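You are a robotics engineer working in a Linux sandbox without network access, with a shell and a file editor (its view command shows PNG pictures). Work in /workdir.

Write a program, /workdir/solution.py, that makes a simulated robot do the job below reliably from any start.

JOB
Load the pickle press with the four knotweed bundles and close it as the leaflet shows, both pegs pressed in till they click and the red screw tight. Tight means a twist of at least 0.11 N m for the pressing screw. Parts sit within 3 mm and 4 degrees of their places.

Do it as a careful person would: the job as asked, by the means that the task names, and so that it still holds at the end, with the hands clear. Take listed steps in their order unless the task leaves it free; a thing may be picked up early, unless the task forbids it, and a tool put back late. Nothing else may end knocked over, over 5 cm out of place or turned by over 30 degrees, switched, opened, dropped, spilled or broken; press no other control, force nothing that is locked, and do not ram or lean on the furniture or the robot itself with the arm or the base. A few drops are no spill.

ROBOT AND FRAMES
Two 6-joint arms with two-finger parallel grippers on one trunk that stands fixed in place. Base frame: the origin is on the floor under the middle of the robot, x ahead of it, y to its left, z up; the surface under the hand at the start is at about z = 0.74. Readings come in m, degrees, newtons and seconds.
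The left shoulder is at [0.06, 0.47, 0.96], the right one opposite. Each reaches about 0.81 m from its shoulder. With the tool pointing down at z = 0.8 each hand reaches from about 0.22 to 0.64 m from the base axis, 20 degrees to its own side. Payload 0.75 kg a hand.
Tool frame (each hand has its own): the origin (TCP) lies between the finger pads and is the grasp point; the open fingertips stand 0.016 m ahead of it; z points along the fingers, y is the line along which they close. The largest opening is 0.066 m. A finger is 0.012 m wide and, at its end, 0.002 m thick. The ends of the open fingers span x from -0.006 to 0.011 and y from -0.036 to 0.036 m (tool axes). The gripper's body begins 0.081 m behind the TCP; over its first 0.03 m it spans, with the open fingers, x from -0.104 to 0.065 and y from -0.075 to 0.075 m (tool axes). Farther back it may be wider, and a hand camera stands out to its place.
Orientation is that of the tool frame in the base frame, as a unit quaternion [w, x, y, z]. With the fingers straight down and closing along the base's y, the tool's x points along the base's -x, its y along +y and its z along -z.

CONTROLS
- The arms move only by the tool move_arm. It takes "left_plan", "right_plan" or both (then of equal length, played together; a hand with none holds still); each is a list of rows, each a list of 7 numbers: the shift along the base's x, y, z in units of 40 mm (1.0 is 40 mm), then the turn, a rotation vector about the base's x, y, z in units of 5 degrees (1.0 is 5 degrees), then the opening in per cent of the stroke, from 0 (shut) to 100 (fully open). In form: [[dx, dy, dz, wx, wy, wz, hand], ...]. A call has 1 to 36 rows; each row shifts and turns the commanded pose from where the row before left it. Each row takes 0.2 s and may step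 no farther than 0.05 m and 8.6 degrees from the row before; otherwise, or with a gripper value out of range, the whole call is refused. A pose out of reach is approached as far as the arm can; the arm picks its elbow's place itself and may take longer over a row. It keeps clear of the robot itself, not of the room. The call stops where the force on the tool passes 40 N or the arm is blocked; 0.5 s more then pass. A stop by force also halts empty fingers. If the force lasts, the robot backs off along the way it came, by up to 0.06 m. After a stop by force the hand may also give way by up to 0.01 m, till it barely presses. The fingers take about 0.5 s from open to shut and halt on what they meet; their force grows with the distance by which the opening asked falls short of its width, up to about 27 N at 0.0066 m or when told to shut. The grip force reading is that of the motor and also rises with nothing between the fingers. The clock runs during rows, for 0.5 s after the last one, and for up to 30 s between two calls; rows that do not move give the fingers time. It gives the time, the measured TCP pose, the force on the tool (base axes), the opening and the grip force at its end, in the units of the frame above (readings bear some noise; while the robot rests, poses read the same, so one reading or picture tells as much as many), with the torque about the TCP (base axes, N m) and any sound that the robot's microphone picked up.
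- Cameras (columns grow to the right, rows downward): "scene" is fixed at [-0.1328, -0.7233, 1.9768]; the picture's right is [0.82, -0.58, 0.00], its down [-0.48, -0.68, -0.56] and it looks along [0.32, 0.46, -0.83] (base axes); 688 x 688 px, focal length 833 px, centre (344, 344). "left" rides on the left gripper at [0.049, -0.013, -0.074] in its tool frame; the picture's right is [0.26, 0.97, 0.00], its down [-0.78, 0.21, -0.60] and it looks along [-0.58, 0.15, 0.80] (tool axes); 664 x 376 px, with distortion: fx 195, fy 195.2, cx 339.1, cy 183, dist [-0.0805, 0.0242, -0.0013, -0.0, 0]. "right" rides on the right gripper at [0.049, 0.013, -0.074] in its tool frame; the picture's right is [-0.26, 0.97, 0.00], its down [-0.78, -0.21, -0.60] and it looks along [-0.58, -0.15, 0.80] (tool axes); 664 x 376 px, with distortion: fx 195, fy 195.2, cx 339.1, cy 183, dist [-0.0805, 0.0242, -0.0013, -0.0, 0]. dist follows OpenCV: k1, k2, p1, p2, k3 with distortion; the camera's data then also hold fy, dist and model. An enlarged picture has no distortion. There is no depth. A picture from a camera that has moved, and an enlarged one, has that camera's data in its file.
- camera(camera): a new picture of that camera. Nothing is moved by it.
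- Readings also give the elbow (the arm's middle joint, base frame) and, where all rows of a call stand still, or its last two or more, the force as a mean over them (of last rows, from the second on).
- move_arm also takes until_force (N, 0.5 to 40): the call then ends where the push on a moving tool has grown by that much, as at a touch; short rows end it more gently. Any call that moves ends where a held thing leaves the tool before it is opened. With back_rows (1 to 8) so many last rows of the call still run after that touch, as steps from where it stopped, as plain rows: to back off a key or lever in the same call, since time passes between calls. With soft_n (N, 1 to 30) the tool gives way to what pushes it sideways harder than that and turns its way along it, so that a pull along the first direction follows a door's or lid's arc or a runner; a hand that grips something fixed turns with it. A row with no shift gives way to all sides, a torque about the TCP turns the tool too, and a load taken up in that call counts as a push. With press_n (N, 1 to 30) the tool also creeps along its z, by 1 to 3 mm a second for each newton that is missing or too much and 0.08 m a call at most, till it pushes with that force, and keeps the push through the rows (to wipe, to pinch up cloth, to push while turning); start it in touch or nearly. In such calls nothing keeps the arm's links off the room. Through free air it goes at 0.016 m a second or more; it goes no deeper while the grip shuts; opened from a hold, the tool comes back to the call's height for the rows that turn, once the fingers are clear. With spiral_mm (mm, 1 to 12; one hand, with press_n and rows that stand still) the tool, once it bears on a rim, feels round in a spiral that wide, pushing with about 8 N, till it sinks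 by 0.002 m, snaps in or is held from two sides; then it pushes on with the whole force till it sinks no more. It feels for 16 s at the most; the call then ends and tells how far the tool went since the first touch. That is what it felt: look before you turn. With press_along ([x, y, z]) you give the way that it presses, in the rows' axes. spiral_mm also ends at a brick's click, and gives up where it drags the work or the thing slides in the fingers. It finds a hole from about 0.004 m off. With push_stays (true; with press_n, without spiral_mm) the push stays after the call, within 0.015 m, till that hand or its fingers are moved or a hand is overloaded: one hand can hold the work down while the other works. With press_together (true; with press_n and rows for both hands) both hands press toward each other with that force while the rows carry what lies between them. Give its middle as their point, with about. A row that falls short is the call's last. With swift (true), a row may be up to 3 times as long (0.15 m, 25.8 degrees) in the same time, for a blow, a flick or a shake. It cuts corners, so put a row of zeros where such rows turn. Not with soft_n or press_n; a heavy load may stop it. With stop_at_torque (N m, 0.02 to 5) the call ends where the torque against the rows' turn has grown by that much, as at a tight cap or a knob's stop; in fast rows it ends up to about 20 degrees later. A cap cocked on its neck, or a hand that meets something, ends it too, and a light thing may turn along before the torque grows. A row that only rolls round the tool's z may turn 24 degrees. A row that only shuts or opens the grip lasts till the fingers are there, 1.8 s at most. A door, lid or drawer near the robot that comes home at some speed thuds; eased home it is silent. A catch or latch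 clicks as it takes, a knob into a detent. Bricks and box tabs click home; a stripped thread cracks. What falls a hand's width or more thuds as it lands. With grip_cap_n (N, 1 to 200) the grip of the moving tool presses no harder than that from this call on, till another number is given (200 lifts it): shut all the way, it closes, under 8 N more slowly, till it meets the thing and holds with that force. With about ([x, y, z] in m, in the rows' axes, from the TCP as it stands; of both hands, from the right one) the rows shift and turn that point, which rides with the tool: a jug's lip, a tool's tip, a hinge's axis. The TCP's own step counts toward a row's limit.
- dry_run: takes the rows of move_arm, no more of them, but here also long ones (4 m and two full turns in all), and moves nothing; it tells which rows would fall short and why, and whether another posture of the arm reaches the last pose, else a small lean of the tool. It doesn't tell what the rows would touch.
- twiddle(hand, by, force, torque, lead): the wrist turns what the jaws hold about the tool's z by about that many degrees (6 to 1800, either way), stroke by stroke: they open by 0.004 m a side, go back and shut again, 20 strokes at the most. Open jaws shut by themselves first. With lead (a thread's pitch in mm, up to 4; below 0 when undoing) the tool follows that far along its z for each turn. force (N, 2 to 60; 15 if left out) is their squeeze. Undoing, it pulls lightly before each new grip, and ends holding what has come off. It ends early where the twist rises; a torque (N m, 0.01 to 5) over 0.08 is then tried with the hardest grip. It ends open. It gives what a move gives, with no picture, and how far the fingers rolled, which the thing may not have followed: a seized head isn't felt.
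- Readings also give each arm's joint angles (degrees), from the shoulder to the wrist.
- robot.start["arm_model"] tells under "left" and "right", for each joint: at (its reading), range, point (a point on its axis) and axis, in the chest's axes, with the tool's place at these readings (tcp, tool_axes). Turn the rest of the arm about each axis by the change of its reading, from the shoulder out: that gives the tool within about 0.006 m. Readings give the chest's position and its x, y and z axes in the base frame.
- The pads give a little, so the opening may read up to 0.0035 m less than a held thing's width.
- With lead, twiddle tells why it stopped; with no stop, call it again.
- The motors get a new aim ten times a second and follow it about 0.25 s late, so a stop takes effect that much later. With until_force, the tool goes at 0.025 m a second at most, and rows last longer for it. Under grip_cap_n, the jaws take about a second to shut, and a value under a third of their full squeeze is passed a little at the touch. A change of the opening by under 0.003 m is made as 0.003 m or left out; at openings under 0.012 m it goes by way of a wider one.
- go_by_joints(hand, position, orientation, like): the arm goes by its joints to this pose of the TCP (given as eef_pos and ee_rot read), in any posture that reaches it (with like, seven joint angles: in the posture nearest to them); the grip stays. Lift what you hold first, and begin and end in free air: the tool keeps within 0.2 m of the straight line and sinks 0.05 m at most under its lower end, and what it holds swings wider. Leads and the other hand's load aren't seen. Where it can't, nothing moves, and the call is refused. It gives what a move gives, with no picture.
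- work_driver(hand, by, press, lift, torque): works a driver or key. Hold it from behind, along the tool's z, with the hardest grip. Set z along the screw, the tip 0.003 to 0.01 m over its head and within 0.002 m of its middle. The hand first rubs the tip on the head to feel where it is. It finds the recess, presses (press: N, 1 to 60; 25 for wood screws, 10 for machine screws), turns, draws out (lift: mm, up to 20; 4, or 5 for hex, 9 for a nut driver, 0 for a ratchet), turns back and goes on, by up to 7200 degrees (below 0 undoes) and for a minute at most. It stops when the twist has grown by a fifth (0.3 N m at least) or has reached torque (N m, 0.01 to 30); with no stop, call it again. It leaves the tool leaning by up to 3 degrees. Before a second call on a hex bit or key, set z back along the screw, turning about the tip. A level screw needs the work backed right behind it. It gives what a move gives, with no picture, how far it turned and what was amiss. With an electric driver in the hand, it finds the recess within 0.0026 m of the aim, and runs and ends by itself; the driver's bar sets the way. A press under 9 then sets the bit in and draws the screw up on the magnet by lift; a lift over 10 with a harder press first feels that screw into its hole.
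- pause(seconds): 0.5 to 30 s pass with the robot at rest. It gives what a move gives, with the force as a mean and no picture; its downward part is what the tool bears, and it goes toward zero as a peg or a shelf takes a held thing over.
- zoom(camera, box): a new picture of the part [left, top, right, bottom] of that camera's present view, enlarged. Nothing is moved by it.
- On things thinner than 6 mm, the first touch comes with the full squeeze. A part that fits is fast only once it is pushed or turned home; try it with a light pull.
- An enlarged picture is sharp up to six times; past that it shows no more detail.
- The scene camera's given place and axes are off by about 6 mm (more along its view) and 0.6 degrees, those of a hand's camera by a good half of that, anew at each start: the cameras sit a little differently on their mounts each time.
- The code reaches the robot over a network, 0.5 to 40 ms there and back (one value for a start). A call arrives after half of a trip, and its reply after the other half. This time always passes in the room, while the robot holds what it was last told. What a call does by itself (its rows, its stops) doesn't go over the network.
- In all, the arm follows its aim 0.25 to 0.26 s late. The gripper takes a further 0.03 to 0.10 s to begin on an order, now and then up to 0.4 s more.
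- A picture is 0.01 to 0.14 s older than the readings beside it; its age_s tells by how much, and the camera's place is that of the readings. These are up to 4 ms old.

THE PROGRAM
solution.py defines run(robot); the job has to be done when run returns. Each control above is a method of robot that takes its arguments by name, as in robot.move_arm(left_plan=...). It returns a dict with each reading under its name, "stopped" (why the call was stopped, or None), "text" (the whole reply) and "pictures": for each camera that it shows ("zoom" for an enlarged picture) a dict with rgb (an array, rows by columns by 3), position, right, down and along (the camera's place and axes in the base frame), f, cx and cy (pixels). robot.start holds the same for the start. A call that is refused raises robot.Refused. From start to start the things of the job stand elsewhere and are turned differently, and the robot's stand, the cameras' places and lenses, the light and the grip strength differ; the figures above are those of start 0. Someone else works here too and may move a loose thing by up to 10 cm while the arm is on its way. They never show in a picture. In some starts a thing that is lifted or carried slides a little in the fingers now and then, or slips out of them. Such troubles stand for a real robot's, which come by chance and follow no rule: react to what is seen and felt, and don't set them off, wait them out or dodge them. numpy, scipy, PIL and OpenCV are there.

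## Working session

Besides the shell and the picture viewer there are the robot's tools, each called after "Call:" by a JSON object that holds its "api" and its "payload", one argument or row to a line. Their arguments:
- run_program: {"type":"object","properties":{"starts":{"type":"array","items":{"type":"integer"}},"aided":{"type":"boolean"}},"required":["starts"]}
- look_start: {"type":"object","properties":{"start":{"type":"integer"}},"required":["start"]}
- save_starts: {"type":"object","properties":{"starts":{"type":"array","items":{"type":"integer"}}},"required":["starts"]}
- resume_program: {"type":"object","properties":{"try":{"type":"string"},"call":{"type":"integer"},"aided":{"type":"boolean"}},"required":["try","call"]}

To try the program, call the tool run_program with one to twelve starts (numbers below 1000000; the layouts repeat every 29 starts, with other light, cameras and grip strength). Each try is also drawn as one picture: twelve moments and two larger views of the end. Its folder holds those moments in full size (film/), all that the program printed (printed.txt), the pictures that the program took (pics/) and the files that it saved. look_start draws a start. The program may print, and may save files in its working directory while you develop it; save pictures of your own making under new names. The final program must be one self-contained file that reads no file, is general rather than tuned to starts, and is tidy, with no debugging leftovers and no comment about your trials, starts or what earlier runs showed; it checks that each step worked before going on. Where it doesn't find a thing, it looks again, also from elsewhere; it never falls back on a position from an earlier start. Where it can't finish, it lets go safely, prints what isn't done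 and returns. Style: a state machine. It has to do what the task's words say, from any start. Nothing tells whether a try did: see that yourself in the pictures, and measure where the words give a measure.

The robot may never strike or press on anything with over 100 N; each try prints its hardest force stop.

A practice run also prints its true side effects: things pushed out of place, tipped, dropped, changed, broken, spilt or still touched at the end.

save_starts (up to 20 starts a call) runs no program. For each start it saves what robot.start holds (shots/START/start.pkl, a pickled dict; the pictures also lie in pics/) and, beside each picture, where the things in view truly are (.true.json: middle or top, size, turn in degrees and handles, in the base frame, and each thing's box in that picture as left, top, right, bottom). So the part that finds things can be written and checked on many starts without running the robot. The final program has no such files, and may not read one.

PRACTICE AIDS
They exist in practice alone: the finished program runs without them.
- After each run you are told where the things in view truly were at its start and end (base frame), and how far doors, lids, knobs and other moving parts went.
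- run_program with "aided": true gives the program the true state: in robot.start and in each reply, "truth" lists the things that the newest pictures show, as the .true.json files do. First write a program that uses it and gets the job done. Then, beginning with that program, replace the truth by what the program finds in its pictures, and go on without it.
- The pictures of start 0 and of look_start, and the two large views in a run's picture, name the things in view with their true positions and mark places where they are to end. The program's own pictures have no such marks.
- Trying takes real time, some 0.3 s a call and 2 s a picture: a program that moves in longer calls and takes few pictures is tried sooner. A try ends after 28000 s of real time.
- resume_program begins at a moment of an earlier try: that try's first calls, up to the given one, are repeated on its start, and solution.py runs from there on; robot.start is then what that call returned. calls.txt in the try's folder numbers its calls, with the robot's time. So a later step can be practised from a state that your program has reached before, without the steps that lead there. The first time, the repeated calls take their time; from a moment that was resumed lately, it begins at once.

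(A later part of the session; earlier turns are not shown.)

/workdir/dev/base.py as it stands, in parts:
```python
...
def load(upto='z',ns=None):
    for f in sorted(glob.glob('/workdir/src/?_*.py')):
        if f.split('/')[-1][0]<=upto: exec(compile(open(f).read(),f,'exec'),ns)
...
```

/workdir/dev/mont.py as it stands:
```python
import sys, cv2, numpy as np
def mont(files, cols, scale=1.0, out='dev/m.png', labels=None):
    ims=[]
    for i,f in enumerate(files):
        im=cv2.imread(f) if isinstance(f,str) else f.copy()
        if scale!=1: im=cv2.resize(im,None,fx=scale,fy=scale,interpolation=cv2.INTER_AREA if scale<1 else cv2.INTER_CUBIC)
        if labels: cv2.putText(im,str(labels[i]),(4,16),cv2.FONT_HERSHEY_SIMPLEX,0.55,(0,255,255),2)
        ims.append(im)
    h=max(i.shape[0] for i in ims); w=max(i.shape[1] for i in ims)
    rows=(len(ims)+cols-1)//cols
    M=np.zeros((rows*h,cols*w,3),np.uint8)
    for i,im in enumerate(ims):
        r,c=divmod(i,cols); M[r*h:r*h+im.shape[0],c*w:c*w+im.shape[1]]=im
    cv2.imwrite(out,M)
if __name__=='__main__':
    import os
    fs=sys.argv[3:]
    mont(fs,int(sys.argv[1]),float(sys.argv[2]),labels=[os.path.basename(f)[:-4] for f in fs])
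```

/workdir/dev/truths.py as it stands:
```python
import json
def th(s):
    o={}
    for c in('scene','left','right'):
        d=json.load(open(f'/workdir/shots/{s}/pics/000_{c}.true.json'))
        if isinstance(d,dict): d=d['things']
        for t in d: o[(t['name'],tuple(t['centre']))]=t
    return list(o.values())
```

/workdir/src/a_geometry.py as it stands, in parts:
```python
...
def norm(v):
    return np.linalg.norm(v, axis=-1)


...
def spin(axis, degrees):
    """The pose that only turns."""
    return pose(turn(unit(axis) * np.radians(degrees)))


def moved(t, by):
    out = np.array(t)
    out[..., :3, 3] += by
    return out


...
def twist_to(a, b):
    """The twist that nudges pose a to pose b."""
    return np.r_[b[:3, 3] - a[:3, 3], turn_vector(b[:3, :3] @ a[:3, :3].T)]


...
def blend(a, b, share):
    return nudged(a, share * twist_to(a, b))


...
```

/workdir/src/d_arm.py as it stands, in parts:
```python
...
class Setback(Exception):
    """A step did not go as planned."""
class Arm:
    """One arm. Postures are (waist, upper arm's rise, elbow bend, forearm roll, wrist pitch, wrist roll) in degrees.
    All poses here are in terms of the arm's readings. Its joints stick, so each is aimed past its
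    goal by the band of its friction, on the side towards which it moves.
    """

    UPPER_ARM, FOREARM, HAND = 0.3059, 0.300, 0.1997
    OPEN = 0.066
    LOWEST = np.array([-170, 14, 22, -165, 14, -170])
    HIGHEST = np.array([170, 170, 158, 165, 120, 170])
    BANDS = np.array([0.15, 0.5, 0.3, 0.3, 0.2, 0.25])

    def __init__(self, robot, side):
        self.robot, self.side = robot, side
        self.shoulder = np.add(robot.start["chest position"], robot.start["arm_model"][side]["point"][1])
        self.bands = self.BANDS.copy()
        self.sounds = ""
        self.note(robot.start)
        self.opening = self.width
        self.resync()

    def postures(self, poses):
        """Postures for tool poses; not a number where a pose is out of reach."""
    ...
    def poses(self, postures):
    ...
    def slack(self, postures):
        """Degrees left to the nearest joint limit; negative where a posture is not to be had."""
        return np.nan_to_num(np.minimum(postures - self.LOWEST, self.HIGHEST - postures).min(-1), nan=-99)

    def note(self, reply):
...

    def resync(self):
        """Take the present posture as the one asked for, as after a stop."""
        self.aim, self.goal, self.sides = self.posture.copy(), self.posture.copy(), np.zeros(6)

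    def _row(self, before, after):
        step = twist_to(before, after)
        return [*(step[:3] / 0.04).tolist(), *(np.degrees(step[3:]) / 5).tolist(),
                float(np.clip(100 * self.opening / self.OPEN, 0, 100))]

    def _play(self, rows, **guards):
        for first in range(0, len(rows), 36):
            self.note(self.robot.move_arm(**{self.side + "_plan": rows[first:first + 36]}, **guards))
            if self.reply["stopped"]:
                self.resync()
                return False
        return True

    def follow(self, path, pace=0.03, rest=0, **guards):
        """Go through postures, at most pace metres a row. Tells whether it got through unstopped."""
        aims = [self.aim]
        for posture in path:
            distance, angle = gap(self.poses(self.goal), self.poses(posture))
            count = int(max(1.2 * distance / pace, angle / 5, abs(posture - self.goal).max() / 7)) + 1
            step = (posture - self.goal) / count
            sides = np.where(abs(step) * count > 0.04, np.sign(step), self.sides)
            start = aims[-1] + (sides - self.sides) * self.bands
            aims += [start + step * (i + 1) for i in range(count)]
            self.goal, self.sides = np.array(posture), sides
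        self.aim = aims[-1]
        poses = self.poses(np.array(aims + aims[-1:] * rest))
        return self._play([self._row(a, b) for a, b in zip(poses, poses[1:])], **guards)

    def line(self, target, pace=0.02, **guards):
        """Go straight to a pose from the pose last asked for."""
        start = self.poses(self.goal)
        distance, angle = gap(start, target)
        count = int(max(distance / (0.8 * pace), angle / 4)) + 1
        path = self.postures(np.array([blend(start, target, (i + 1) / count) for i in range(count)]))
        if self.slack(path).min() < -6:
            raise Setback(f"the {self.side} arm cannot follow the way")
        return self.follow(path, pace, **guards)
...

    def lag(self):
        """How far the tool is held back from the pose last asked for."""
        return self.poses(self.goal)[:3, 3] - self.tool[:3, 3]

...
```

Call:
{"api": "run_program", "payload": {
  "starts": [4],
  "aided": true
}}

```text
start 4: the program ran to its end; ended at 280 s after 284 calls; force stops 0; side effects: none; picture: runs/011_start4/film.png
truly, at the start (base frame, m): pickle press tub middle [0.409, 0.067, 0.773], turned -143.0 degrees; drain grid middle [0.391, 0.267, 0.761], turned 0.0 degrees; knotweed bundle middle [0.306, 0.415, 0.762], turned 11.0 degrees; knotweed bundle middle [0.364, 0.394, 0.762], turned -2.0 degrees; knotweed bundle middle [0.418, 0.39, 0.762], turned 1.0 degrees; knotweed bundle middle [0.507, 0.439, 0.761], turned 131.0 degrees; pressing plate middle [0.368, -0.116, 0.758], turned 2.0 degrees; pickle press lid middle [0.387, -0.248, 0.761], turned 3.0 degrees; locking peg middle [0.348, -0.361, 0.758], turned -87.0 degrees; locking peg middle [0.539, -0.077, 0.75], turned -104.0 degrees;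 pressing screw middle [0.337, -0.459, 0.753], turned 33.0 degrees; pickle press board middle [0.386, -0.232, 0.754], turned -87.0 degrees; knotweed bundle board middle [0.391, 0.329, 0.744], turned -90.0 degrees; pickle press leaflet middle [0.679, 0.041, 0.873], turned -89.0 degrees
truly, at the end (base frame, m): pickle press tub middle [0.409, 0.067, 0.773], turned -143.0 degrees; drain grid middle [0.391, 0.267, 0.761], turned 0.0 degrees; knotweed bundle middle [0.306, 0.415, 0.762], turned 11.0 degrees; knotweed bundle middle [0.364, 0.394, 0.762], turned -2.0 degrees; knotweed bundle middle [0.418, 0.39, 0.762], turned 1.0 degrees; knotweed bundle middle [0.507, 0.439, 0.761], turned 131.0 degrees; pressing plate middle [0.368, -0.116, 0.758], turned 2.0 degrees; pickle press lid middle [0.387, -0.248, 0.761], turned 3.0 degrees; locking peg middle [0.348, -0.361, 0.758], turned -87.0 degrees; locking peg middle [0.539, -0.077, 0.75], turned -104.0 degrees; pressing screw middle [0.337, -0.459, 0.753], turned 33.0 degrees; pickle press board middle [0.386, -0.232, 0.754], turned -87.0 degrees; knotweed bundle board middle [0.391, 0.329, 0.744], turned -90.0 degrees
first 2.11 final 0.20 ang 0.18 t 2.7 [0.1  0.73 0.24 0.12 0.17 0.08] [7.2 6.8 0.1]
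   d 2.0 first 1.73 final 0.80 ang 0.20 t 5.6 [0.13 0.73 0.24 0.18 0.14 0.18] [-2.5 -3.7  0.5]
   d 19.8 first 1.95 final 0.36 ang 0.16 t 5.5 [0.11 0.75 0.26 0.14 0.1  0.18] [-1.8 -2.4 -0.3]
 q [ 60.81  53.37  82.74 -61.14  34.86  85.15] lag [ 1.7 -4.6 -3.7]
   d 1.5 first 5.57 final 2.38 ang 0.51 t 5.5 [0.14 0.79 0.38 0.09 0.14 0.12] [-0.5 -2.7  1.2]
   d 6.8 first 3.40 final 0.42 ang 0.40 t 5.6 [0.12 0.82 0.36 0.09 0.14 0.07] [ 1.9  3.8 -1.7]
   d 1.7 first 0.86 final 2.79 ang 0.25 t 5.5 [0.08 0.77 0.36 0.26 0.08 0.21] [ 2.1  5.4 -2.2]
   d 7.7 first 2.00 final 2.17 ang 0.67 t 5.8 [0.1  0.83 0.4  0.17 0.14 0.2 ] [ 4.3  6.9 -1.1]
   d 2.9 first 1.42 final 0.26 ang 0.34 t 3.7 [0.09 0.87 0.37 0.15 0.21 0.09] [ 2.   6.2 -2.3]
   d 1.8 first 1.16 final 1.54 ang 0.42 t 5.6 [0.1  0.84 0.31 0.14 0.2  0.07] [ 1.   1.2 -2.3]
   d 20.9 first 2.45 final 1.90 ang 0.39 t 5.5 [0.17 0.77 0.35 0.1  0.13 0.07] [-3.3 -3.7  1.3]
 q [ 21.77  72.36 112.11  -0.    50.25  21.77] lag [-2.  -0.2 -7. ]
   d 1.6 first 6.27 final 2.26 ang 0.11 t 5.6 [0.16 0.67 0.22 0.12 0.17 0.12] [ 0.4  0.9 -2.7]
   d 7.1 first 5.24 final 1.93 ang 0.41 t 5.5 [0.19 0.62 0.22 0.14 0.25 0.07] [-2.5 -0.7  0.2]
   d 0.2 first 2.16 final 0.14 ang 0.20 t 1.9 [0.2  0.6  0.22 0.14 0.25 0.07] [-2.4  0.   1.2]
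   d 10.5 first 2.92 final 1.40 ang 0.51 t 5.5 [0.12 0.55 0.3  0.09 0.12 0.08] [ 3.8  1.3 -2.4]
   d 3.2 first 1.93 final 0.86 ang 0.28 t 5.6 [0.15 0.55 0.3  0.11 0.17 0.07] [-1.4 -1.4  0.4]
   d 1.2 first 1.39 final 1.07 ang 0.23 t 5.5 [0.1  0.62 0.3  0.12 0.06 0.11] [-4.8 -1.5  0.8]
   d 24.4 first 2.00 final 1.97 ang 0.47 t 5.6 [0.13 0.55 0.34 0.14 0.08 0.07] [ 4.   1.5 -1. ]
clock: 279.7
left_eef_pos: [0.1509, 0.2514, 1.0033]
left_ee_rot: [-0.002, 0.501, 0.866, -0.002]
left_ft_force: [-0.3, -0.1, 0.4]
left_moment: [0.0, 0.0, -0.01]
left_width: 0.0659
left_grasp_force: 0.1
left_joint angles: [67.0, -22.0, 0.0, 123.1, 0.5, 79.1, 6.8]
left_elbow: [0.038, 0.5232, 1.2602]
right_eef_pos: [0.1536, -0.246, 1.0032]
right_ee_rot: [0.0, -0.499, 0.867, 0.002]
right_ft_force: [-0.1, 0.9, -2.6]
right_moment: [0.12, -0.03, 0.01]
right_width: 0.0659
right_grasp_force: 0.1
right_joint angles: [67.1, -21.0, 0.0, 122.2, 0.2, 78.7, 7.1]
right_elbow: [0.04, -0.518, 1.261]
right joints allow a turn about the tool's z of: [160.0, -180.0]
chest position: [-0.0003, 0.0001, 0.96]
chest axes: [[1.0, 0.0, 0.0], [0.0, 1.0, 0.0], [0.0, 0.0, 1.0]]
```

```bash
cd /workdir && cat > solution.py <<'E'
import sys; sys.path.insert(0,'/workdir/dev')
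from base import *
DOWN=spin(Y,180)
def run(robot):
    a=Arm(robot,'left'); s=1
    T=moved(spin(UP,-40*s)@DOWN,[.42,s*.1,.92]); q=a.postures(T); a.follow([q-3]); a.bands*=0; a.follow([q]); q0=a.aim.copy()
    L=[]
    seq=[.1]*15+[-.1]*30+[.1]*30+[0]*4+[-.5]*6+[0]*3+[.5]*6+[0]*3+[-3,0,0,0,3,0,0,0]+[-1.5,0,.2,0,.2,0,1,0,0,-.2,-.2,0,-1,0,0]
    for d in seq:
        P=a.poses(np.array([a.aim,a.aim+d])); a.aim=a.aim+d; a._play([a._row(*P)])
        L.append((a.reply['clock'],a.aim-q0,a.posture-q0,a.force,a.reply['left_joint angles']))
    pickle.dump(L,open('stair.pkl','wb'))
E
cat > dev/plot.py <<'E'
import numpy as np, cv2
def plot(series,w=850,h=270,title=''):
    im=np.full((h,w,3),255,np.uint8); A=np.concatenate([np.ravel(s) for s in series]); lo,hi=np.nanmin(A),np.nanmax(A); lo-=.05*(hi-lo); hi+=.05*(hi-lo)
    st=10**np.floor(np.log10((hi-lo)/2)); st=st/2 if (hi-lo)/st<5 else st
    for y in np.arange(np.ceil(lo/st)*st,hi,st):
        r=int((hi-y)/(hi-lo)*h); im[r]=220; cv2.putText(im,'%.2g'%y,(0,r),0,.35,(0,0,0))
    for s,c in zip(series,[(200,0,0),(0,0,220),(0,150,0),(0,150,220),(150,0,150),(90,90,90)]):
        P=np.array([[30+i*(w-35)/max(len(s)-1,1),(hi-y)/(hi-lo)*h] for i,y in enumerate(s)]).astype(np.int32)
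        cv2.polylines(im,[P],False,c,1,cv2.LINE_AA)
        for p in P: cv2.circle(im,tuple(map(int,p)),2,c,-1)
    cv2.putText(im,title,(40,14),0,.5,(0,0,0)); return im
E
```

```text
(no output)
```

Call:
{"api": "run_program", "payload": {
  "starts": [4],
  "aided": true
}}

```text
start 4: the program ran to its end; ended at 91 s after 122 calls; force stops 0; side effects: none; picture: runs/012_start4/film.png
truly, at the start (base frame, m): pickle press tub middle [0.409, 0.067, 0.773], turned -143.0 degrees; drain grid middle [0.391, 0.267, 0.761], turned 0.0 degrees; knotweed bundle middle [0.306, 0.415, 0.762], turned 11.0 degrees; knotweed bundle middle [0.364, 0.394, 0.762], turned -2.0 degrees; knotweed bundle middle [0.418, 0.39, 0.762], turned 1.0 degrees; knotweed bundle middle [0.507, 0.439, 0.761], turned 131.0 degrees; pressing plate middle [0.368, -0.116, 0.758], turned 2.0 degrees; pickle press lid middle [0.387, -0.248, 0.761], turned 3.0 degrees; locking peg middle [0.348, -0.361, 0.758], turned -87.0 degrees; locking peg middle [0.539, -0.077, 0.75], turned -104.0 degrees; pressing screw middle [0.337, -0.459, 0.753], turned 33.0 degrees; pickle press board middle [0.386, -0.232, 0.754], turned -87.0 degrees; knotweed bundle board middle [0.391, 0.329, 0.744], turned -90.0 degrees; pickle press leaflet middle [0.679, 0.041, 0.873], turned -89.0 degrees
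truly, at the end (base frame, m): pickle press tub middle [0.409, 0.067, 0.773], turned -143.0 degrees; drain grid middle [0.391, 0.267, 0.761], turned 0.0 degrees; knotweed bundle middle [0.306, 0.415, 0.762], turned 11.0 degrees; knotweed bundle middle [0.364, 0.394, 0.762], turned -2.0 degrees; knotweed bundle middle [0.418, 0.39, 0.762], turned 1.0 degrees; knotweed bundle middle [0.507, 0.439, 0.761], turned 131.0 degrees; pressing plate middle [0.368, -0.116, 0.758], turned 2.0 degrees; pickle press lid middle [0.387, -0.248, 0.761], turned 3.0 degrees; locking peg middle [0.348, -0.361, 0.758], turned -87.0 degrees; locking peg middle [0.539, -0.077, 0.75], turned -104.0 degrees; pressing screw middle [0.337, -0.459, 0.753], turned 33.0 degrees; pickle press board middle [0.386, -0.232, 0.754], turned -87.0 degrees; pickle press leaflet middle [0.679, 0.041, 0.873], turned -89.0 degrees; knotweed bundle board middle [0.391, 0.329, 0.744], turned -90.0 degrees
```

```bash
cd /workdir && cat > dev/t3.py <<'E'
from base import *
from plot import plot
L=pickle.load(open(sorted(glob.glob('runs/*/stair.pkl'))[-1],'rb'))
A=np.array([l[1] for l in L]); Q=np.array([l[2] for l in L])
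mont([plot([A[:,j],Q[:,j],A[:,j]-Q[:,j]],title=str(j),h=400) for j in range(6)],2,1)
E
python3 dev/t3.py
```

```text
(no output)
```

View /workdir/dev/m.png

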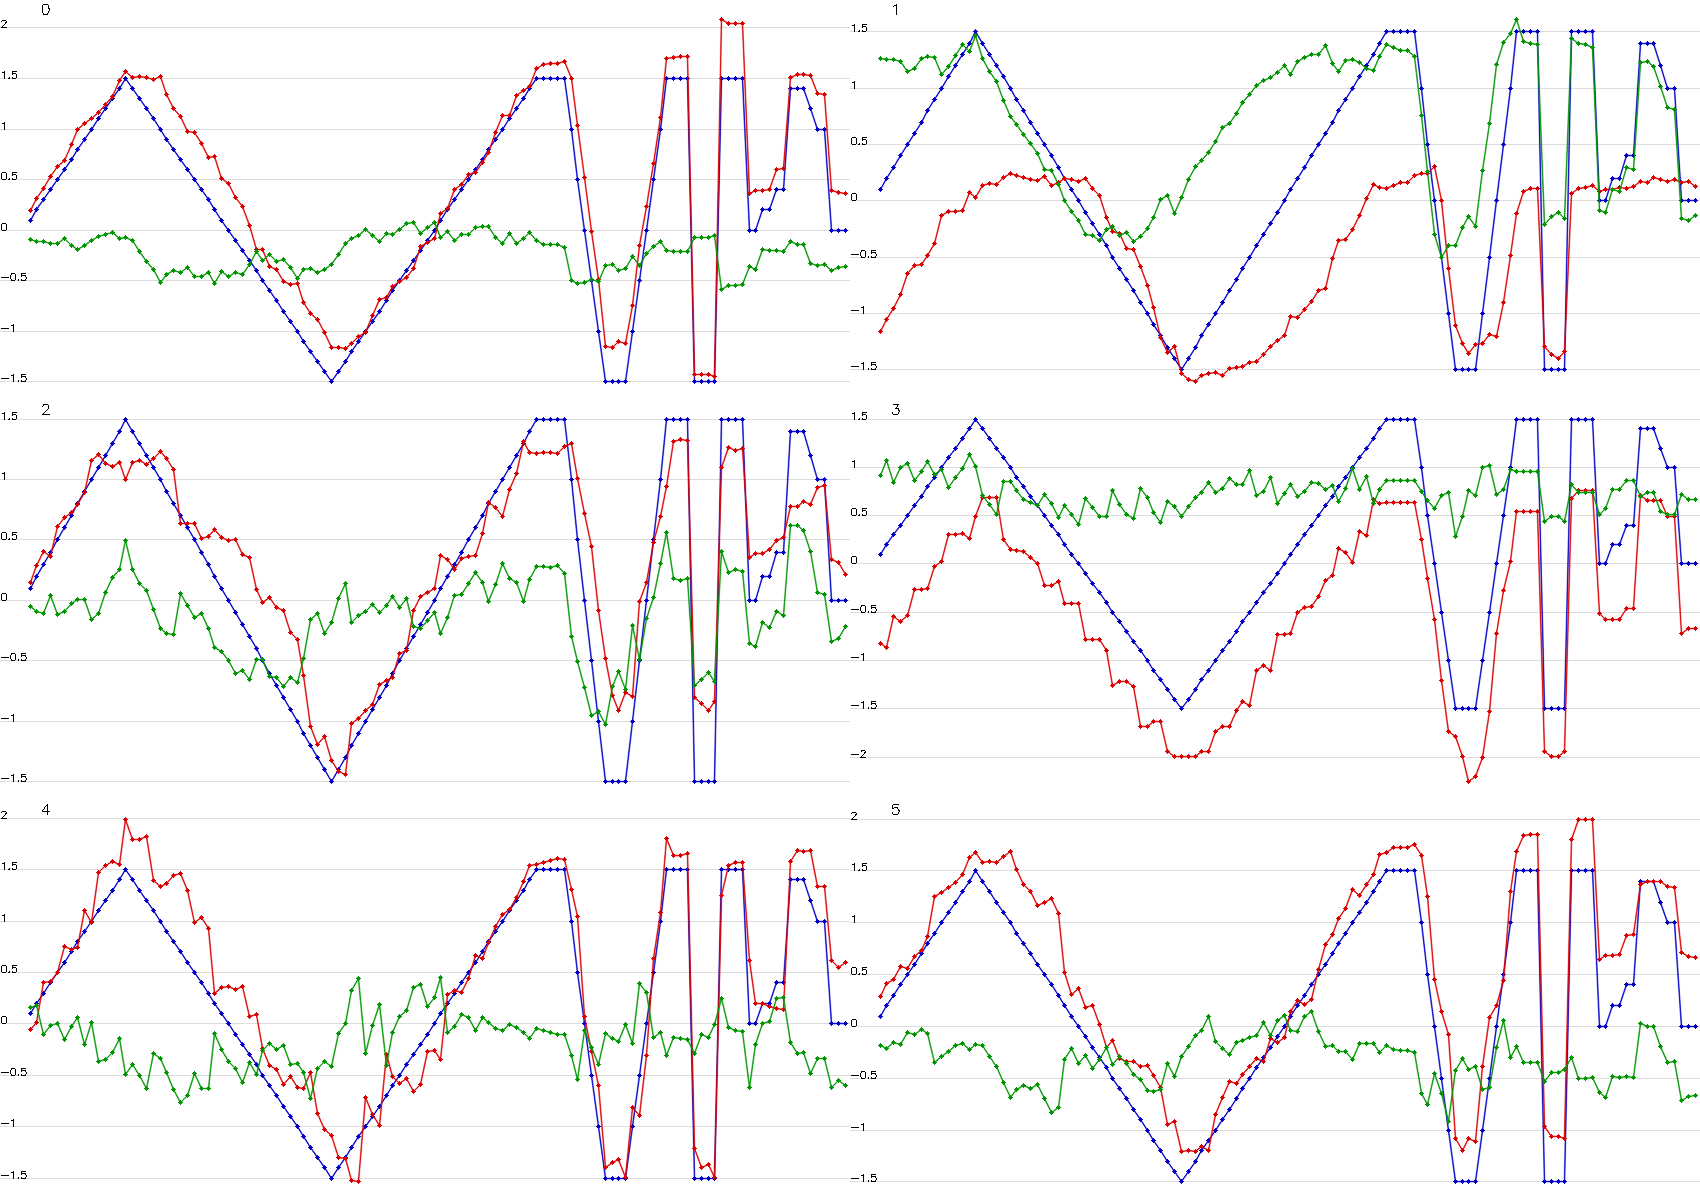

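```bash
cd /workdir && cat > dev/t3.py <<'E'
from base import *
from plot import plot
L=pickle.load(open(sorted(glob.glob('runs/*/stair.pkl'))[-1],'rb'))
A=np.array([l[1] for l in L]); Q=np.array([l[2] for l in L]); J=np.array([l[4] for l in L])[:,[0,1,3,4,5,6]]*[-1,-1,1,-1,1,-1]
J=J-(J-Q).mean(0); print((J-Q).std(0)); F=np.array([l[3] for l in L])
mont([plot([A[:,j],J[:,j],A[:,j]-J[:,j]],title=str(j),h=330) for j in range(6)]+[plot(list(F.T),title='F',h=330)],2,.9)
E
python3 dev/t3.py
```

```text
[0.03 0.05 0.07 0.05 0.07 0.06]
```

View /workdir/dev/m.png

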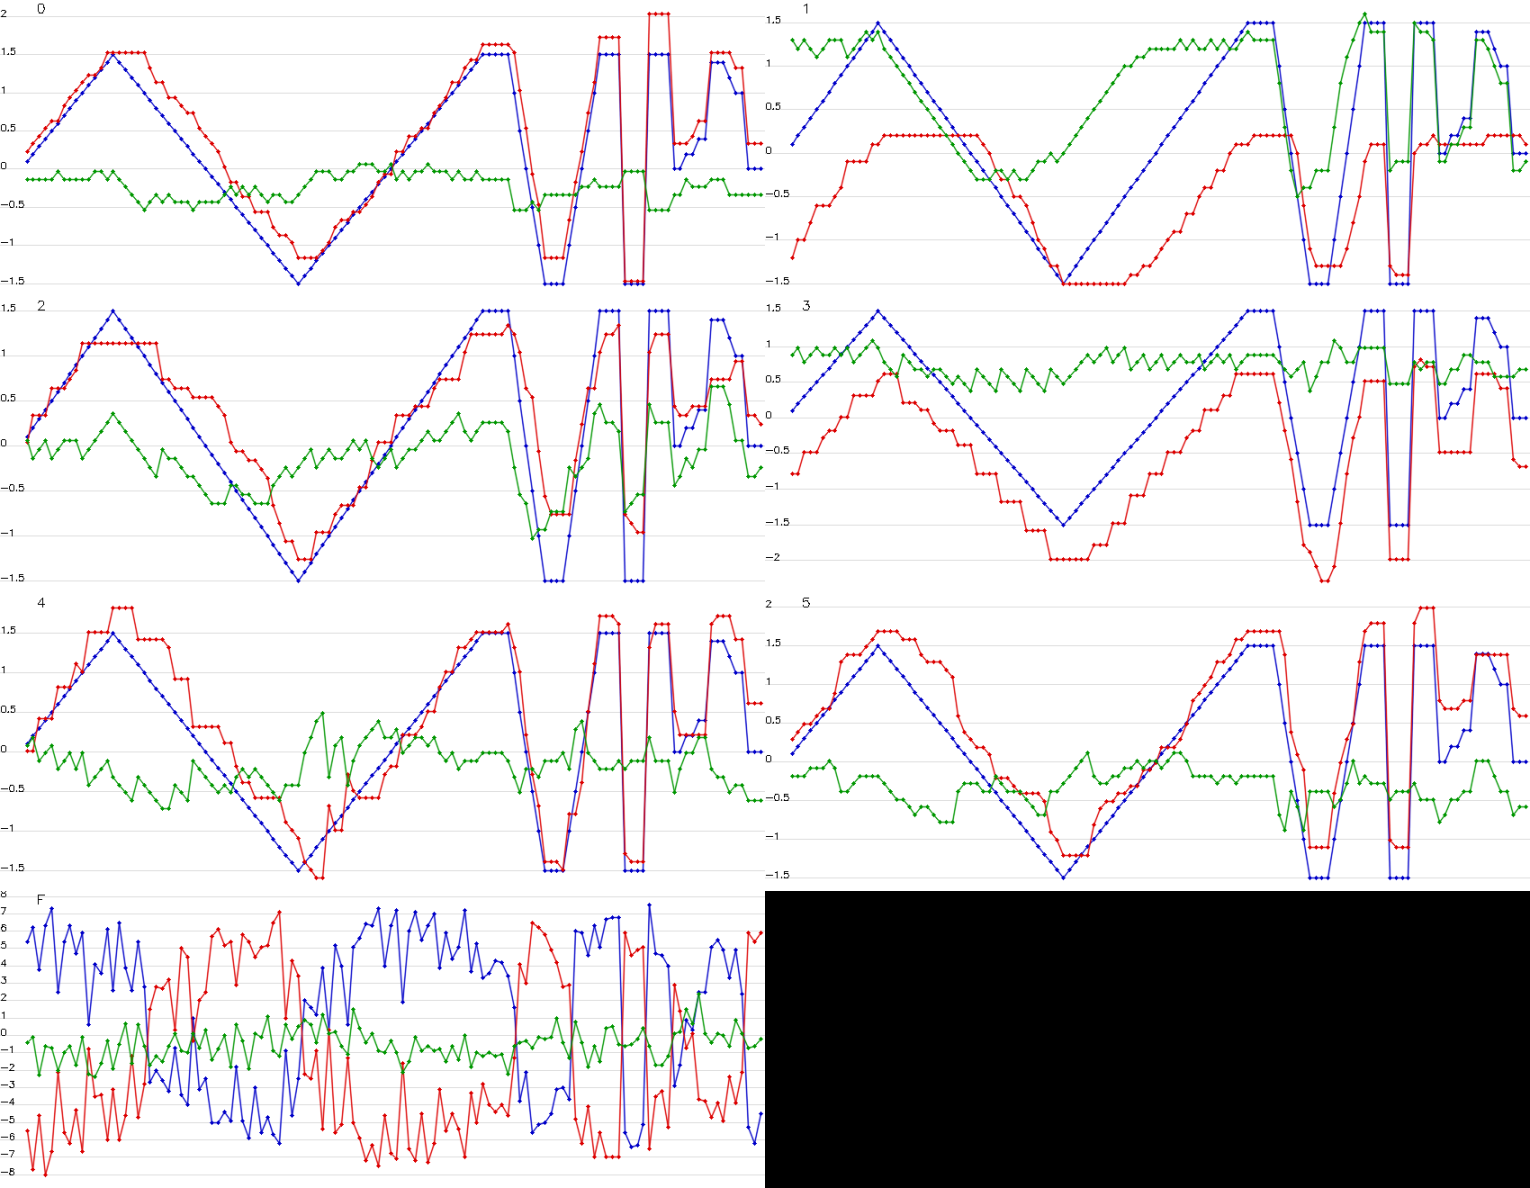

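```bash
cd /workdir && cat > solution.py <<'E'
import sys; sys.path.insert(0,'/workdir/dev')
from base import *
DOWN=spin(Y,180)
def run(robot):
    rng=np.random.default_rng(1)
    for side,s,T in (('left',1,moved(spin(UP,-40)@DOWN,[.42,.1,.90])),('right',-1,moved(spin(UP,20)@spin(Y,-55)@DOWN,[.42,-.03,.90]))):
        a=Arm(robot,side); q=a.postures(T); a.follow([q]); a.bands*=0
        def play(Q):
            P=a.poses(np.array([a.aim]+list(Q))); a.aim=Q[-1]; a._play([a._row(x,y) for x,y in zip(P,P[1:])])
        up=lambda mm:a.postures(moved(T,[0,0,mm*MM]))-q
        print(side,q,up(15))
        sg=np.sign(up(15)); sg[sg==0]=1
        full=sg*np.maximum(abs(up(15)),[.8,2.2,1.6,1.2,1.2,1.2])
        for name,b,prof in (('vert15 3rows',up(15),[1,1,.66,.33,0,0]),('vert25 3rows',up(25),[1,1,.66,.33,0,0]),('vert15 slow',up(15),[1,1,.85,.7,.55,.4,.25,.1,0,0]),
              ('all 1row',full,[1,1,1,0,0]),('all 3rows',full,[1,1,.66,.33,0,0]),('all ease',full,[1,1,.5,.2,.05,0,0]),('all x2 3rows',2*full,[1,1,.66,.33,0,0]),
              ('dither',np.array([.4,1.3,.8,.6,.6,.6]),[1.5,1.5,-1.3,-1.3,1.1,1.1,-.95,-.95,.8,.8,-.65,-.65,.5,.5,-.3,-.3,0,0])):
            E=[];J=[]
            for i in range(9):
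                G=moved(T,rng.normal(size=3)*2*MM); g=a.postures(G)
                play([g+b*p for p in prof]); E.append((a.tool[:3,3]-G[:3,3])*1000); J.append(a.posture-g)
            print('  %-14s'%name,'mean',np.mean(E[1:],0),'sd',np.std(E[1:],0),'jsd',np.std(J[1:],0))
        a.follow([a.postures(moved(spin(UP,-60*s)@DOWN,[.15,s*.25,1.0]))])
E
```

```text
(no output)
```

Call:
{"api": "run_program", "payload": {
  "starts": [4],
  "aided": true
}}

```text
start 4: the program crashed; ended at 102 s after 56 calls; force stops 0; side effects: none; picture: runs/013_start4/film.png
truly, at the start (base frame, m): pickle press tub middle [0.409, 0.067, 0.773], turned -143.0 degrees; drain grid middle [0.391, 0.267, 0.761], turned 0.0 degrees; knotweed bundle middle [0.306, 0.415, 0.762], turned 11.0 degrees; knotweed bundle middle [0.364, 0.394, 0.762], turned -2.0 degrees; knotweed bundle middle [0.418, 0.39, 0.762], turned 1.0 degrees; knotweed bundle middle [0.507, 0.439, 0.761], turned 131.0 degrees; pressing plate middle [0.368, -0.116, 0.758], turned 2.0 degrees; pickle press lid middle [0.387, -0.248, 0.761], turned 3.0 degrees; locking peg middle [0.348, -0.361, 0.758], turned -87.0 degrees; locking peg middle [0.539, -0.077, 0.75], turned -104.0 degrees; pressing screw middle [0.337, -0.459, 0.753], turned 33.0 degrees; pickle press board middle [0.386, -0.232, 0.754], turned -87.0 degrees; knotweed bundle board middle [0.391, 0.329, 0.744], turned -90.0 degrees; pickle press leaflet middle [0.679, 0.041, 0.873], turned -89.0 degrees
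truly, at the end (base frame, m): pickle press tub middle [0.409, 0.067, 0.773], turned -143.0 degrees; drain grid middle [0.391, 0.267, 0.761], turned 0.0 degrees; knotweed bundle middle [0.306, 0.415, 0.762], turned 11.0 degrees; knotweed bundle middle [0.364, 0.394, 0.762], turned -2.0 degrees; knotweed bundle middle [0.418, 0.39, 0.762], turned 1.0 degrees; knotweed bundle middle [0.507, 0.439, 0.761], turned 131.0 degrees; pressing plate middle [0.368, -0.116, 0.758], turned 2.0 degrees; pickle press lid middle [0.387, -0.248, 0.761], turned 3.0 degrees; locking peg middle [0.348, -0.361, 0.758], turned -87.0 degrees; locking peg middle [0.539, -0.077, 0.75], turned -104.0 degrees; pressing screw middle [0.337, -0.459, 0.753], turned 33.0 degrees; pickle press board middle [0.386, -0.232, 0.754], turned -87.0 degrees; pickle press leaflet middle [0.679, 0.041, 0.873], turned -89.0 degrees; knotweed bundle board middle [0.391, 0.329, 0.744], turned -90.0 degrees
left [-45.77  42.82  55.96   0.    76.86  -5.77] [ 0.    0.71 -1.68 -0.    2.39  0.  ]
  vert15 3rows   mean [-0.74  0.38 -0.46] sd [0.83 0.74 2.4 ] jsd [0.1  0.3  0.27 0.04 0.18 0.12]
  vert25 3rows   mean [-1.4  -0.18  1.04] sd [0.51 0.96 2.08] jsd [0.1  0.19 0.16 0.04 0.08 0.11]
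  vert15 slow    mean [-0.97  0.25  0.72] sd [0.92 0.55 2.55] jsd [0.1  0.31 0.18 0.03 0.1  0.1 ]
  all 1row       mean [-0.5   1.47  6.02] sd [0.79 1.24 1.19] jsd [0.14 0.25 0.44 0.1  0.24 0.16]
  all 3rows      mean [0.53 1.   4.84] sd [0.38 0.59 0.96] jsd [0.06 0.17 0.21 0.08 0.16 0.14]
  all ease       mean [0.86 1.21 4.91] sd [0.32 0.39 0.74] jsd [0.04 0.1  0.22 0.08 0.18 0.16]
Traceback (most recent call last):
  File "solution.py", line 20, in run
    play([g+b*p for p in prof]); E.append((a.tool[:3,3]-G[:3,3])*1000); J.append(a.posture-g)
    ~~~~^^^^^^^^^^^^^^^^^^^^^^^
  File "solution.py", line 9, in play
    P=a.poses(np.array([a.aim]+list(Q))); a.aim=Q[-1]; a._play([a._row(x,y) for x,y in zip(P,P[1:])])
                                                       ~~~~~~~^^^^^^^^^^^^^^^^^^^^^^^^^^^^^^^^^^^^^^^
  File "/workdir/src/d_arm.py", line 97, in _play
    self.note(self.robot.move_arm(**{self.side + "_plan": rows[first:first + 36]}, **guards))
              ~~~~~~~~~~~~~~~~~~~^^^^^^^^^^^^^^^^^^^^^^^^^^^^^^^^^^^^^^^^^^^^^^^^^^^^^^^^^^^
Refused: row 1 steps farther than a row can; nothing moved
```

```bash
cd /workdir && python3 - <<'E'
s=open('src/d_arm.py').read()
a=s.index('    def resync(self):'); b=s.index('    def lag(self):')
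s=s[:a]+'''    def resync(self):
        """Take the present posture as the one asked for, as after a stop."""
        self.aim, self.goal, self.sides = self.posture.copy(), self.posture.copy(), np.zeros(6)

    def _row(self, before, after):
        step = twist_to(before, after)
        return [*(step[:3] / 0.04).tolist(), *(np.degrees(step[3:]) / 5).tolist(),
                float(np.clip(100 * self.opening / self.OPEN, 0, 100))]

    def _play(self, rows, **guards):
        for first in range(0, len(rows), 36):
            self.note(self.robot.move_arm(**{self.side + "_plan": rows[first:first + 36]}, **guards))
            if self.reply["stopped"]:
                self.resync()
                return False
        return True

    def follow(self, path, pace=0.03, **guards):
        """Go through postures, at most pace metres a row. Tells whether it got through unstopped."""
        aims = [self.aim]
        for posture in path:
            self.sides = np.where(abs(posture - self.goal) > 0.03, np.sign(posture - self.goal), self.sides)
            self.goal = np.array(posture)
            aim = self.goal + self.trim + self.sides * self.BANDS
            between = self.poses(np.linspace(aims[-1], aim, 9))
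            distance, angle = 8 * np.max([gap(a, b) for a, b in zip(between, between[1:])], axis=0)
            count = int(max(distance / pace, angle / 6, abs(aim - aims[-1]).max() / 8)) + 1
            aims += list(np.linspace(aims[-1], aim, count + 1)[1:])
        self.aim = aims[-1]
        poses = self.poses(np.array(aims))
        return self._play([self._row(a, b) for a, b in zip(poses, poses[1:])], **guards)

    def straight(self, start, target, step=0.015):
        """Postures along a straight line, slowing down towards its end."""
        distance, angle = gap(start, target)
        count = int(max(distance / step, angle / 4)) + 1
        shares = np.r_[np.arange(1, count), count - np.array([0.5, 0.2, 0.05, 0, 0])] / count
        path = self.postures(np.array([blend(start, target, share) for share in shares]))
        if self.slack(path).min() < -5:
            raise Setback(f"the {self.side} arm cannot follow the way")
        return list(path)

    def line(self, target, **guards):
        return self.follow(self.straight(self.poses(self.goal), target), **guards)

    def stroke(self, start, target, **guards):
        """Go to start and from there straight to target, with every joint freed from where it stuck."""
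        way = self.postures(start) - self.postures(target)
        wind_up = np.where(way < -0.05, -1, 1) * np.maximum(self.LEAST_TRAVEL - abs(way), 0)
        lead_in = self.straight(self.poses(self.goal), start)[:-5] + [self.postures(start) + wind_up] * 2
        return self.follow(lead_in + self.straight(start, target), **guards)

    def settle(self, start, target, within=0.7 * MM, tries=5):
        """Repeat a stroke through free air, trimming its aim till the readings agree with the target."""
        for attempt in range(tries):
            if not self.stroke(start, target):
                raise Setback(f"the {self.side} arm was stopped")
            miss = self.lag()
            self.trim += (self.goal - self.posture) * (0.5 if attempt else 1.0)
            if norm(miss * [1, 1, 0.6]) < within:
                break

'''+s[b:]
s=s.replace("BANDS = np.array([0.15, 0.5, 0.3, 0.3, 0.2, 0.25])","BANDS = np.array([0.15, 0.65, 0.35, 0.15, 0.2, 0.2])\n    LEAST_TRAVEL = np.array([0.5, 0.7, 0.9, 0.9, 0.9, 0.9])")
s=s.replace("self.bands = self.BANDS.copy()","self.trim = np.zeros(6)")
open('src/d_arm.py','w').write(s)
E
cat > solution.py <<'E'
import sys; sys.path.insert(0,'/workdir/dev')
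from base import *
DOWN=spin(Y,180)
def run(robot):
    rng=np.random.default_rng(1)
    for side,s,T in (('left',1,moved(spin(UP,-40)@DOWN,[.42,.1,.88])),('right',-1,moved(spin(UP,20)@spin(Y,-55)@DOWN,[.42,-.03,.90]))):
        a=Arm(robot,side); q=a.postures(T); a.follow([q]); print(side,q)
        for lt in ([0.5, 0.7, 0.9, 0.9, 0.9, 0.9],[0.8,1.4,1.4,1.4,1.4,1.4],[.3]*6):
          for h in (.012,.025):
            a.LEAST_TRAVEL=np.array(lt); E=[];E2=[];N=[]
            for i in range(7):
                G=moved(T,rng.normal(size=3)*4*MM); c=a.reply['clock']; S=moved(G,[0,0,h])
                a.settle(S,G); E.append(a.lag()*1000); N.append(a.reply['clock']-c)
                a.stroke(moved(S,[0,0,-.005]),moved(G,[0,0,-.005])); E2.append(a.lag()*1000)
            r=lambda E:np.sqrt(np.mean(np.square(E),0))
            print(lt[0],h,'settled',r(E),'t',np.mean(N).round(1),'next',r(E2),'trim',a.trim)
        a.follow([a.postures(moved(spin(UP,-60*s)@DOWN,[.15,s*.25,1.0]))])
E
```

```text
(no output)
```

Call:
{"api": "run_program", "payload": {
  "starts": [4],
  "aided": true
}}

```text
start 4: the program ran to its end; ended at 771 s after 330 calls; force stops 0; side effects: none; picture: runs/014_start4/film.png
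truly, at the start (base frame, m): pickle press tub middle [0.409, 0.067, 0.773], turned -143.0 degrees; drain grid middle [0.391, 0.267, 0.761], turned 0.0 degrees; knotweed bundle middle [0.306, 0.415, 0.762], turned 11.0 degrees; knotweed bundle middle [0.364, 0.394, 0.762], turned -2.0 degrees; knotweed bundle middle [0.418, 0.39, 0.762], turned 1.0 degrees; knotweed bundle middle [0.507, 0.439, 0.761], turned 131.0 degrees; pressing plate middle [0.368, -0.116, 0.758], turned 2.0 degrees; pickle press lid middle [0.387, -0.248, 0.761], turned 3.0 degrees; locking peg middle [0.348, -0.361, 0.758], turned -87.0 degrees; locking peg middle [0.539, -0.077, 0.75], turned -104.0 degrees; pressing screw middle [0.337, -0.459, 0.753], turned 33.0 degrees; pickle press board middle [0.386, -0.232, 0.754], turned -87.0 degrees; knotweed bundle board middle [0.391, 0.329, 0.744], turned -90.0 degrees; pickle press leaflet middle [0.679, 0.041, 0.873], turned -89.0 degrees
truly, at the end (base frame, m): pickle press tub middle [0.409, 0.067, 0.773], turned -143.0 degrees; drain grid middle [0.391, 0.267, 0.761], turned 0.0 degrees; knotweed bundle middle [0.306, 0.415, 0.762], turned 11.0 degrees; knotweed bundle middle [0.364, 0.394, 0.762], turned -2.0 degrees; knotweed bundle middle [0.418, 0.39, 0.762], turned 1.0 degrees; knotweed bundle middle [0.507, 0.439, 0.761], turned 131.0 degrees; pressing plate middle [0.368, -0.116, 0.758], turned 2.0 degrees; pickle press lid middle [0.387, -0.248, 0.761], turned 3.0 degrees; locking peg middle [0.348, -0.361, 0.758], turned -87.0 degrees; locking peg middle [0.539, -0.077, 0.75], turned -104.0 degrees; pressing screw middle [0.337, -0.459, 0.753], turned 33.0 degrees; pickle press board middle [0.386, -0.232, 0.754], turned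 -87.0 degrees; knotweed bundle board middle [0.391, 0.329, 0.744], turned -90.0 degrees
left [-45.77  41.69  57.9    0.    73.79  -5.77]
0.5 0.012 settled [0.34 0.26 0.6 ] t 5.5 next [0.55 0.59 0.72] trim [-0.25  0.24 -0.2   0.76 -0.04 -0.36]
0.5 0.025 settled [0.34 0.67 0.49] t 7.6 next [0.46 0.57 0.58] trim [-0.31  0.5   0.49  0.68 -0.71 -0.44]
0.8 0.012 settled [0.46 0.33 0.25] t 6.7 next [0.86 0.44 0.84] trim [-0.08  1.17  1.67  0.49 -1.24 -0.26]
0.8 0.025 settled [0.59 0.7  0.48] t 8.4 next [0.64 0.75 0.9 ] trim [ 0.09  1.4   2.    0.39 -1.28  0.31]
0.3 0.012 settled [0.31 0.33 0.62] t 5.7 next [0.62 0.54 0.82] trim [-0.13  1.99  2.78  0.53 -1.34  0.15]
0.3 0.025 settled [0.25 0.3  0.45] t 5.1 next [0.74 0.85 0.58] trim [-0.05  2.33  3.45  0.43 -1.84  0.09]
right [ 61.72  50.12  87.03 -80.49  33.55 105.72]
0.5 0.012 settled [0.58 0.28 0.51] t 7.3 next [0.69 1.05 0.67] trim [ 0.08  0.38 -0.51  1.04  0.62 -0.7 ]
0.5 0.025 settled [0.59 0.27 0.6 ] t 6.4 next [0.8  0.36 0.75] trim [-0.1   0.51  0.06  0.01  0.36  0.27]
0.8 0.012 settled [0.31 0.34 0.31] t 6.3 next [0.77 0.48 0.34] trim [-0.1   0.62  0.04  0.34  0.58  0.04]
0.8 0.025 settled [0.46 0.22 0.47] t 9.7 next [1.05 0.44 0.96] trim [-0.14  0.86  0.49 -0.13  0.34  0.5 ]
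0.3 0.012 settled [0.26 0.56 0.69] t 6.4 next [0.6  0.54 0.55] trim [-0.15  1.02  0.46  0.32  0.34  0.01]
0.3 0.025 settled [0.41 0.43 0.47] t 5.9 next [0.46 0.62 0.72] trim [-0.05  1.18  0.87 -1.04  0.23  1.52]
```

```bash
cd /workdir && cat > solution.py <<'E'
import sys; sys.path.insert(0,'/workdir/dev')
from base import *
DOWN=spin(Y,180)
def run(robot):
    T=moved(spin(UP,-40)@DOWN,[.40,.12,.90])
    a=Arm(robot,'left'); a.follow([a.postures(T)])
    def mv(rows): a._play([[float(x) for x in r]+[100.]*1 for r in rows]); return a.tool[:3,3]*1000
    z=[0]*6
    def probe(): return mv([[-.3,.5,.5,0,0,0],z,z,[.15,-.25,-.25,0,0,0],[.09,-.15,-.15,0,0,0],[.06,-.1,-.1,0,0,0],z,z])
    p=probe(); print('base',probe()-p)
    for i in range(30): q=probe()
    print('30 probes',q-p); p=q
    mv([[0,0,.004,0,0,0]]*36+[[0,0,.004,0,0,0]]*36); q=probe(); print('tiny rows, expect 11.5',q-p); p=q
    mv([[0,0,-.0004,0,0,0]]*360); q=probe(); print('tinier rows, expect -5.8',q-p); p=q
    for i in range(30): mv([z])
    q=probe(); print('30 still',q-p); p=q
    for i in range(15): mv([[0,0,0,1,0,0]]); mv([[0,0,0,-1,0,0]])
    q=probe(); print('30 turns',q-p); p=q
    for i in range(20): mv([[0,0,.5,0,0,0]]); mv([[0,0,-.5,0,0,0]])
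    q=probe(); print('40 updown',q-p); p=q
    for i in range(20): mv([[.3,0,.5,.3,0,0],[-.6,.2,0,-.3,0,0],[.3,-.2,-.5,0,0,0]])
    q=probe(); print('20 tri',q-p); p=q
    for i in range(20): mv([[.1,0,.1,0,0,0],[.0,0,.1,0,0,0],[-.05,0,-.1,0,0,0],[-.05,0,-.1,0,0,0],z,z])
    q=probe(); print('20 small',q-p); p=q
E
```

```text
(no output)
```

Call:
{"api": "run_program", "payload": {
  "starts": [4],
  "aided": true
}}

```text
start 4: the program ran to its end; ended at 307 s after 192 calls; force stops 0; side effects: none; picture: runs/015_start4/film.png
truly, at the start (base frame, m): pickle press tub middle [0.409, 0.067, 0.773], turned -143.0 degrees; drain grid middle [0.391, 0.267, 0.761], turned 0.0 degrees; knotweed bundle middle [0.306, 0.415, 0.762], turned 11.0 degrees; knotweed bundle middle [0.364, 0.394, 0.762], turned -2.0 degrees; knotweed bundle middle [0.418, 0.39, 0.762], turned 1.0 degrees; knotweed bundle middle [0.507, 0.439, 0.761], turned 131.0 degrees; pressing plate middle [0.368, -0.116, 0.758], turned 2.0 degrees; pickle press lid middle [0.387, -0.248, 0.761], turned 3.0 degrees; locking peg middle [0.348, -0.361, 0.758], turned -87.0 degrees; locking peg middle [0.539, -0.077, 0.75], turned -104.0 degrees; pressing screw middle [0.337, -0.459, 0.753], turned 33.0 degrees; pickle press board middle [0.386, -0.232, 0.754], turned -87.0 degrees; knotweed bundle board middle [0.391, 0.329, 0.744], turned -90.0 degrees; pickle press leaflet middle [0.679, 0.041, 0.873], turned -89.0 degrees
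truly, at the end (base frame, m): pickle press tub middle [0.409, 0.067, 0.773], turned -143.0 degrees; drain grid middle [0.391, 0.267, 0.761], turned 0.0 degrees; knotweed bundle middle [0.306, 0.415, 0.762], turned 11.0 degrees; knotweed bundle middle [0.364, 0.394, 0.762], turned -2.0 degrees; knotweed bundle middle [0.418, 0.39, 0.762], turned 1.0 degrees; knotweed bundle middle [0.507, 0.439, 0.761], turned 131.0 degrees; pressing plate middle [0.368, -0.116, 0.758], turned 2.0 degrees; pickle press lid middle [0.387, -0.248, 0.761], turned 3.0 degrees; locking peg middle [0.348, -0.361, 0.758], turned -87.0 degrees; locking peg middle [0.539, -0.077, 0.75], turned -104.0 degrees; pressing screw middle [0.337, -0.459, 0.753], turned 33.0 degrees; pickle press board middle [0.386, -0.232, 0.754], turned -87.0 degrees; knotweed bundle board middle [0.391, 0.329, 0.744], turned -90.0 degrees; pickle press leaflet middle [0.679, 0.041, 0.873], turned -89.0 degrees
base [ 1.3 -0.5  0.2]
30 probes [-0.4 -0.5  0.4]
tiny rows, expect 11.5 [ 0.9 -0.9 14.7]
tinier rows, expect -5.8 [0.8 0.2 0. ]
30 still [-0.4  0.2 -0.6]
30 turns [-0.1  0.2  1.1]
40 updown [-0.3  0.1  0. ]
20 tri [ 1.2 -0.3 -1.4]
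20 small [-1.8  0.4  0. ]
```

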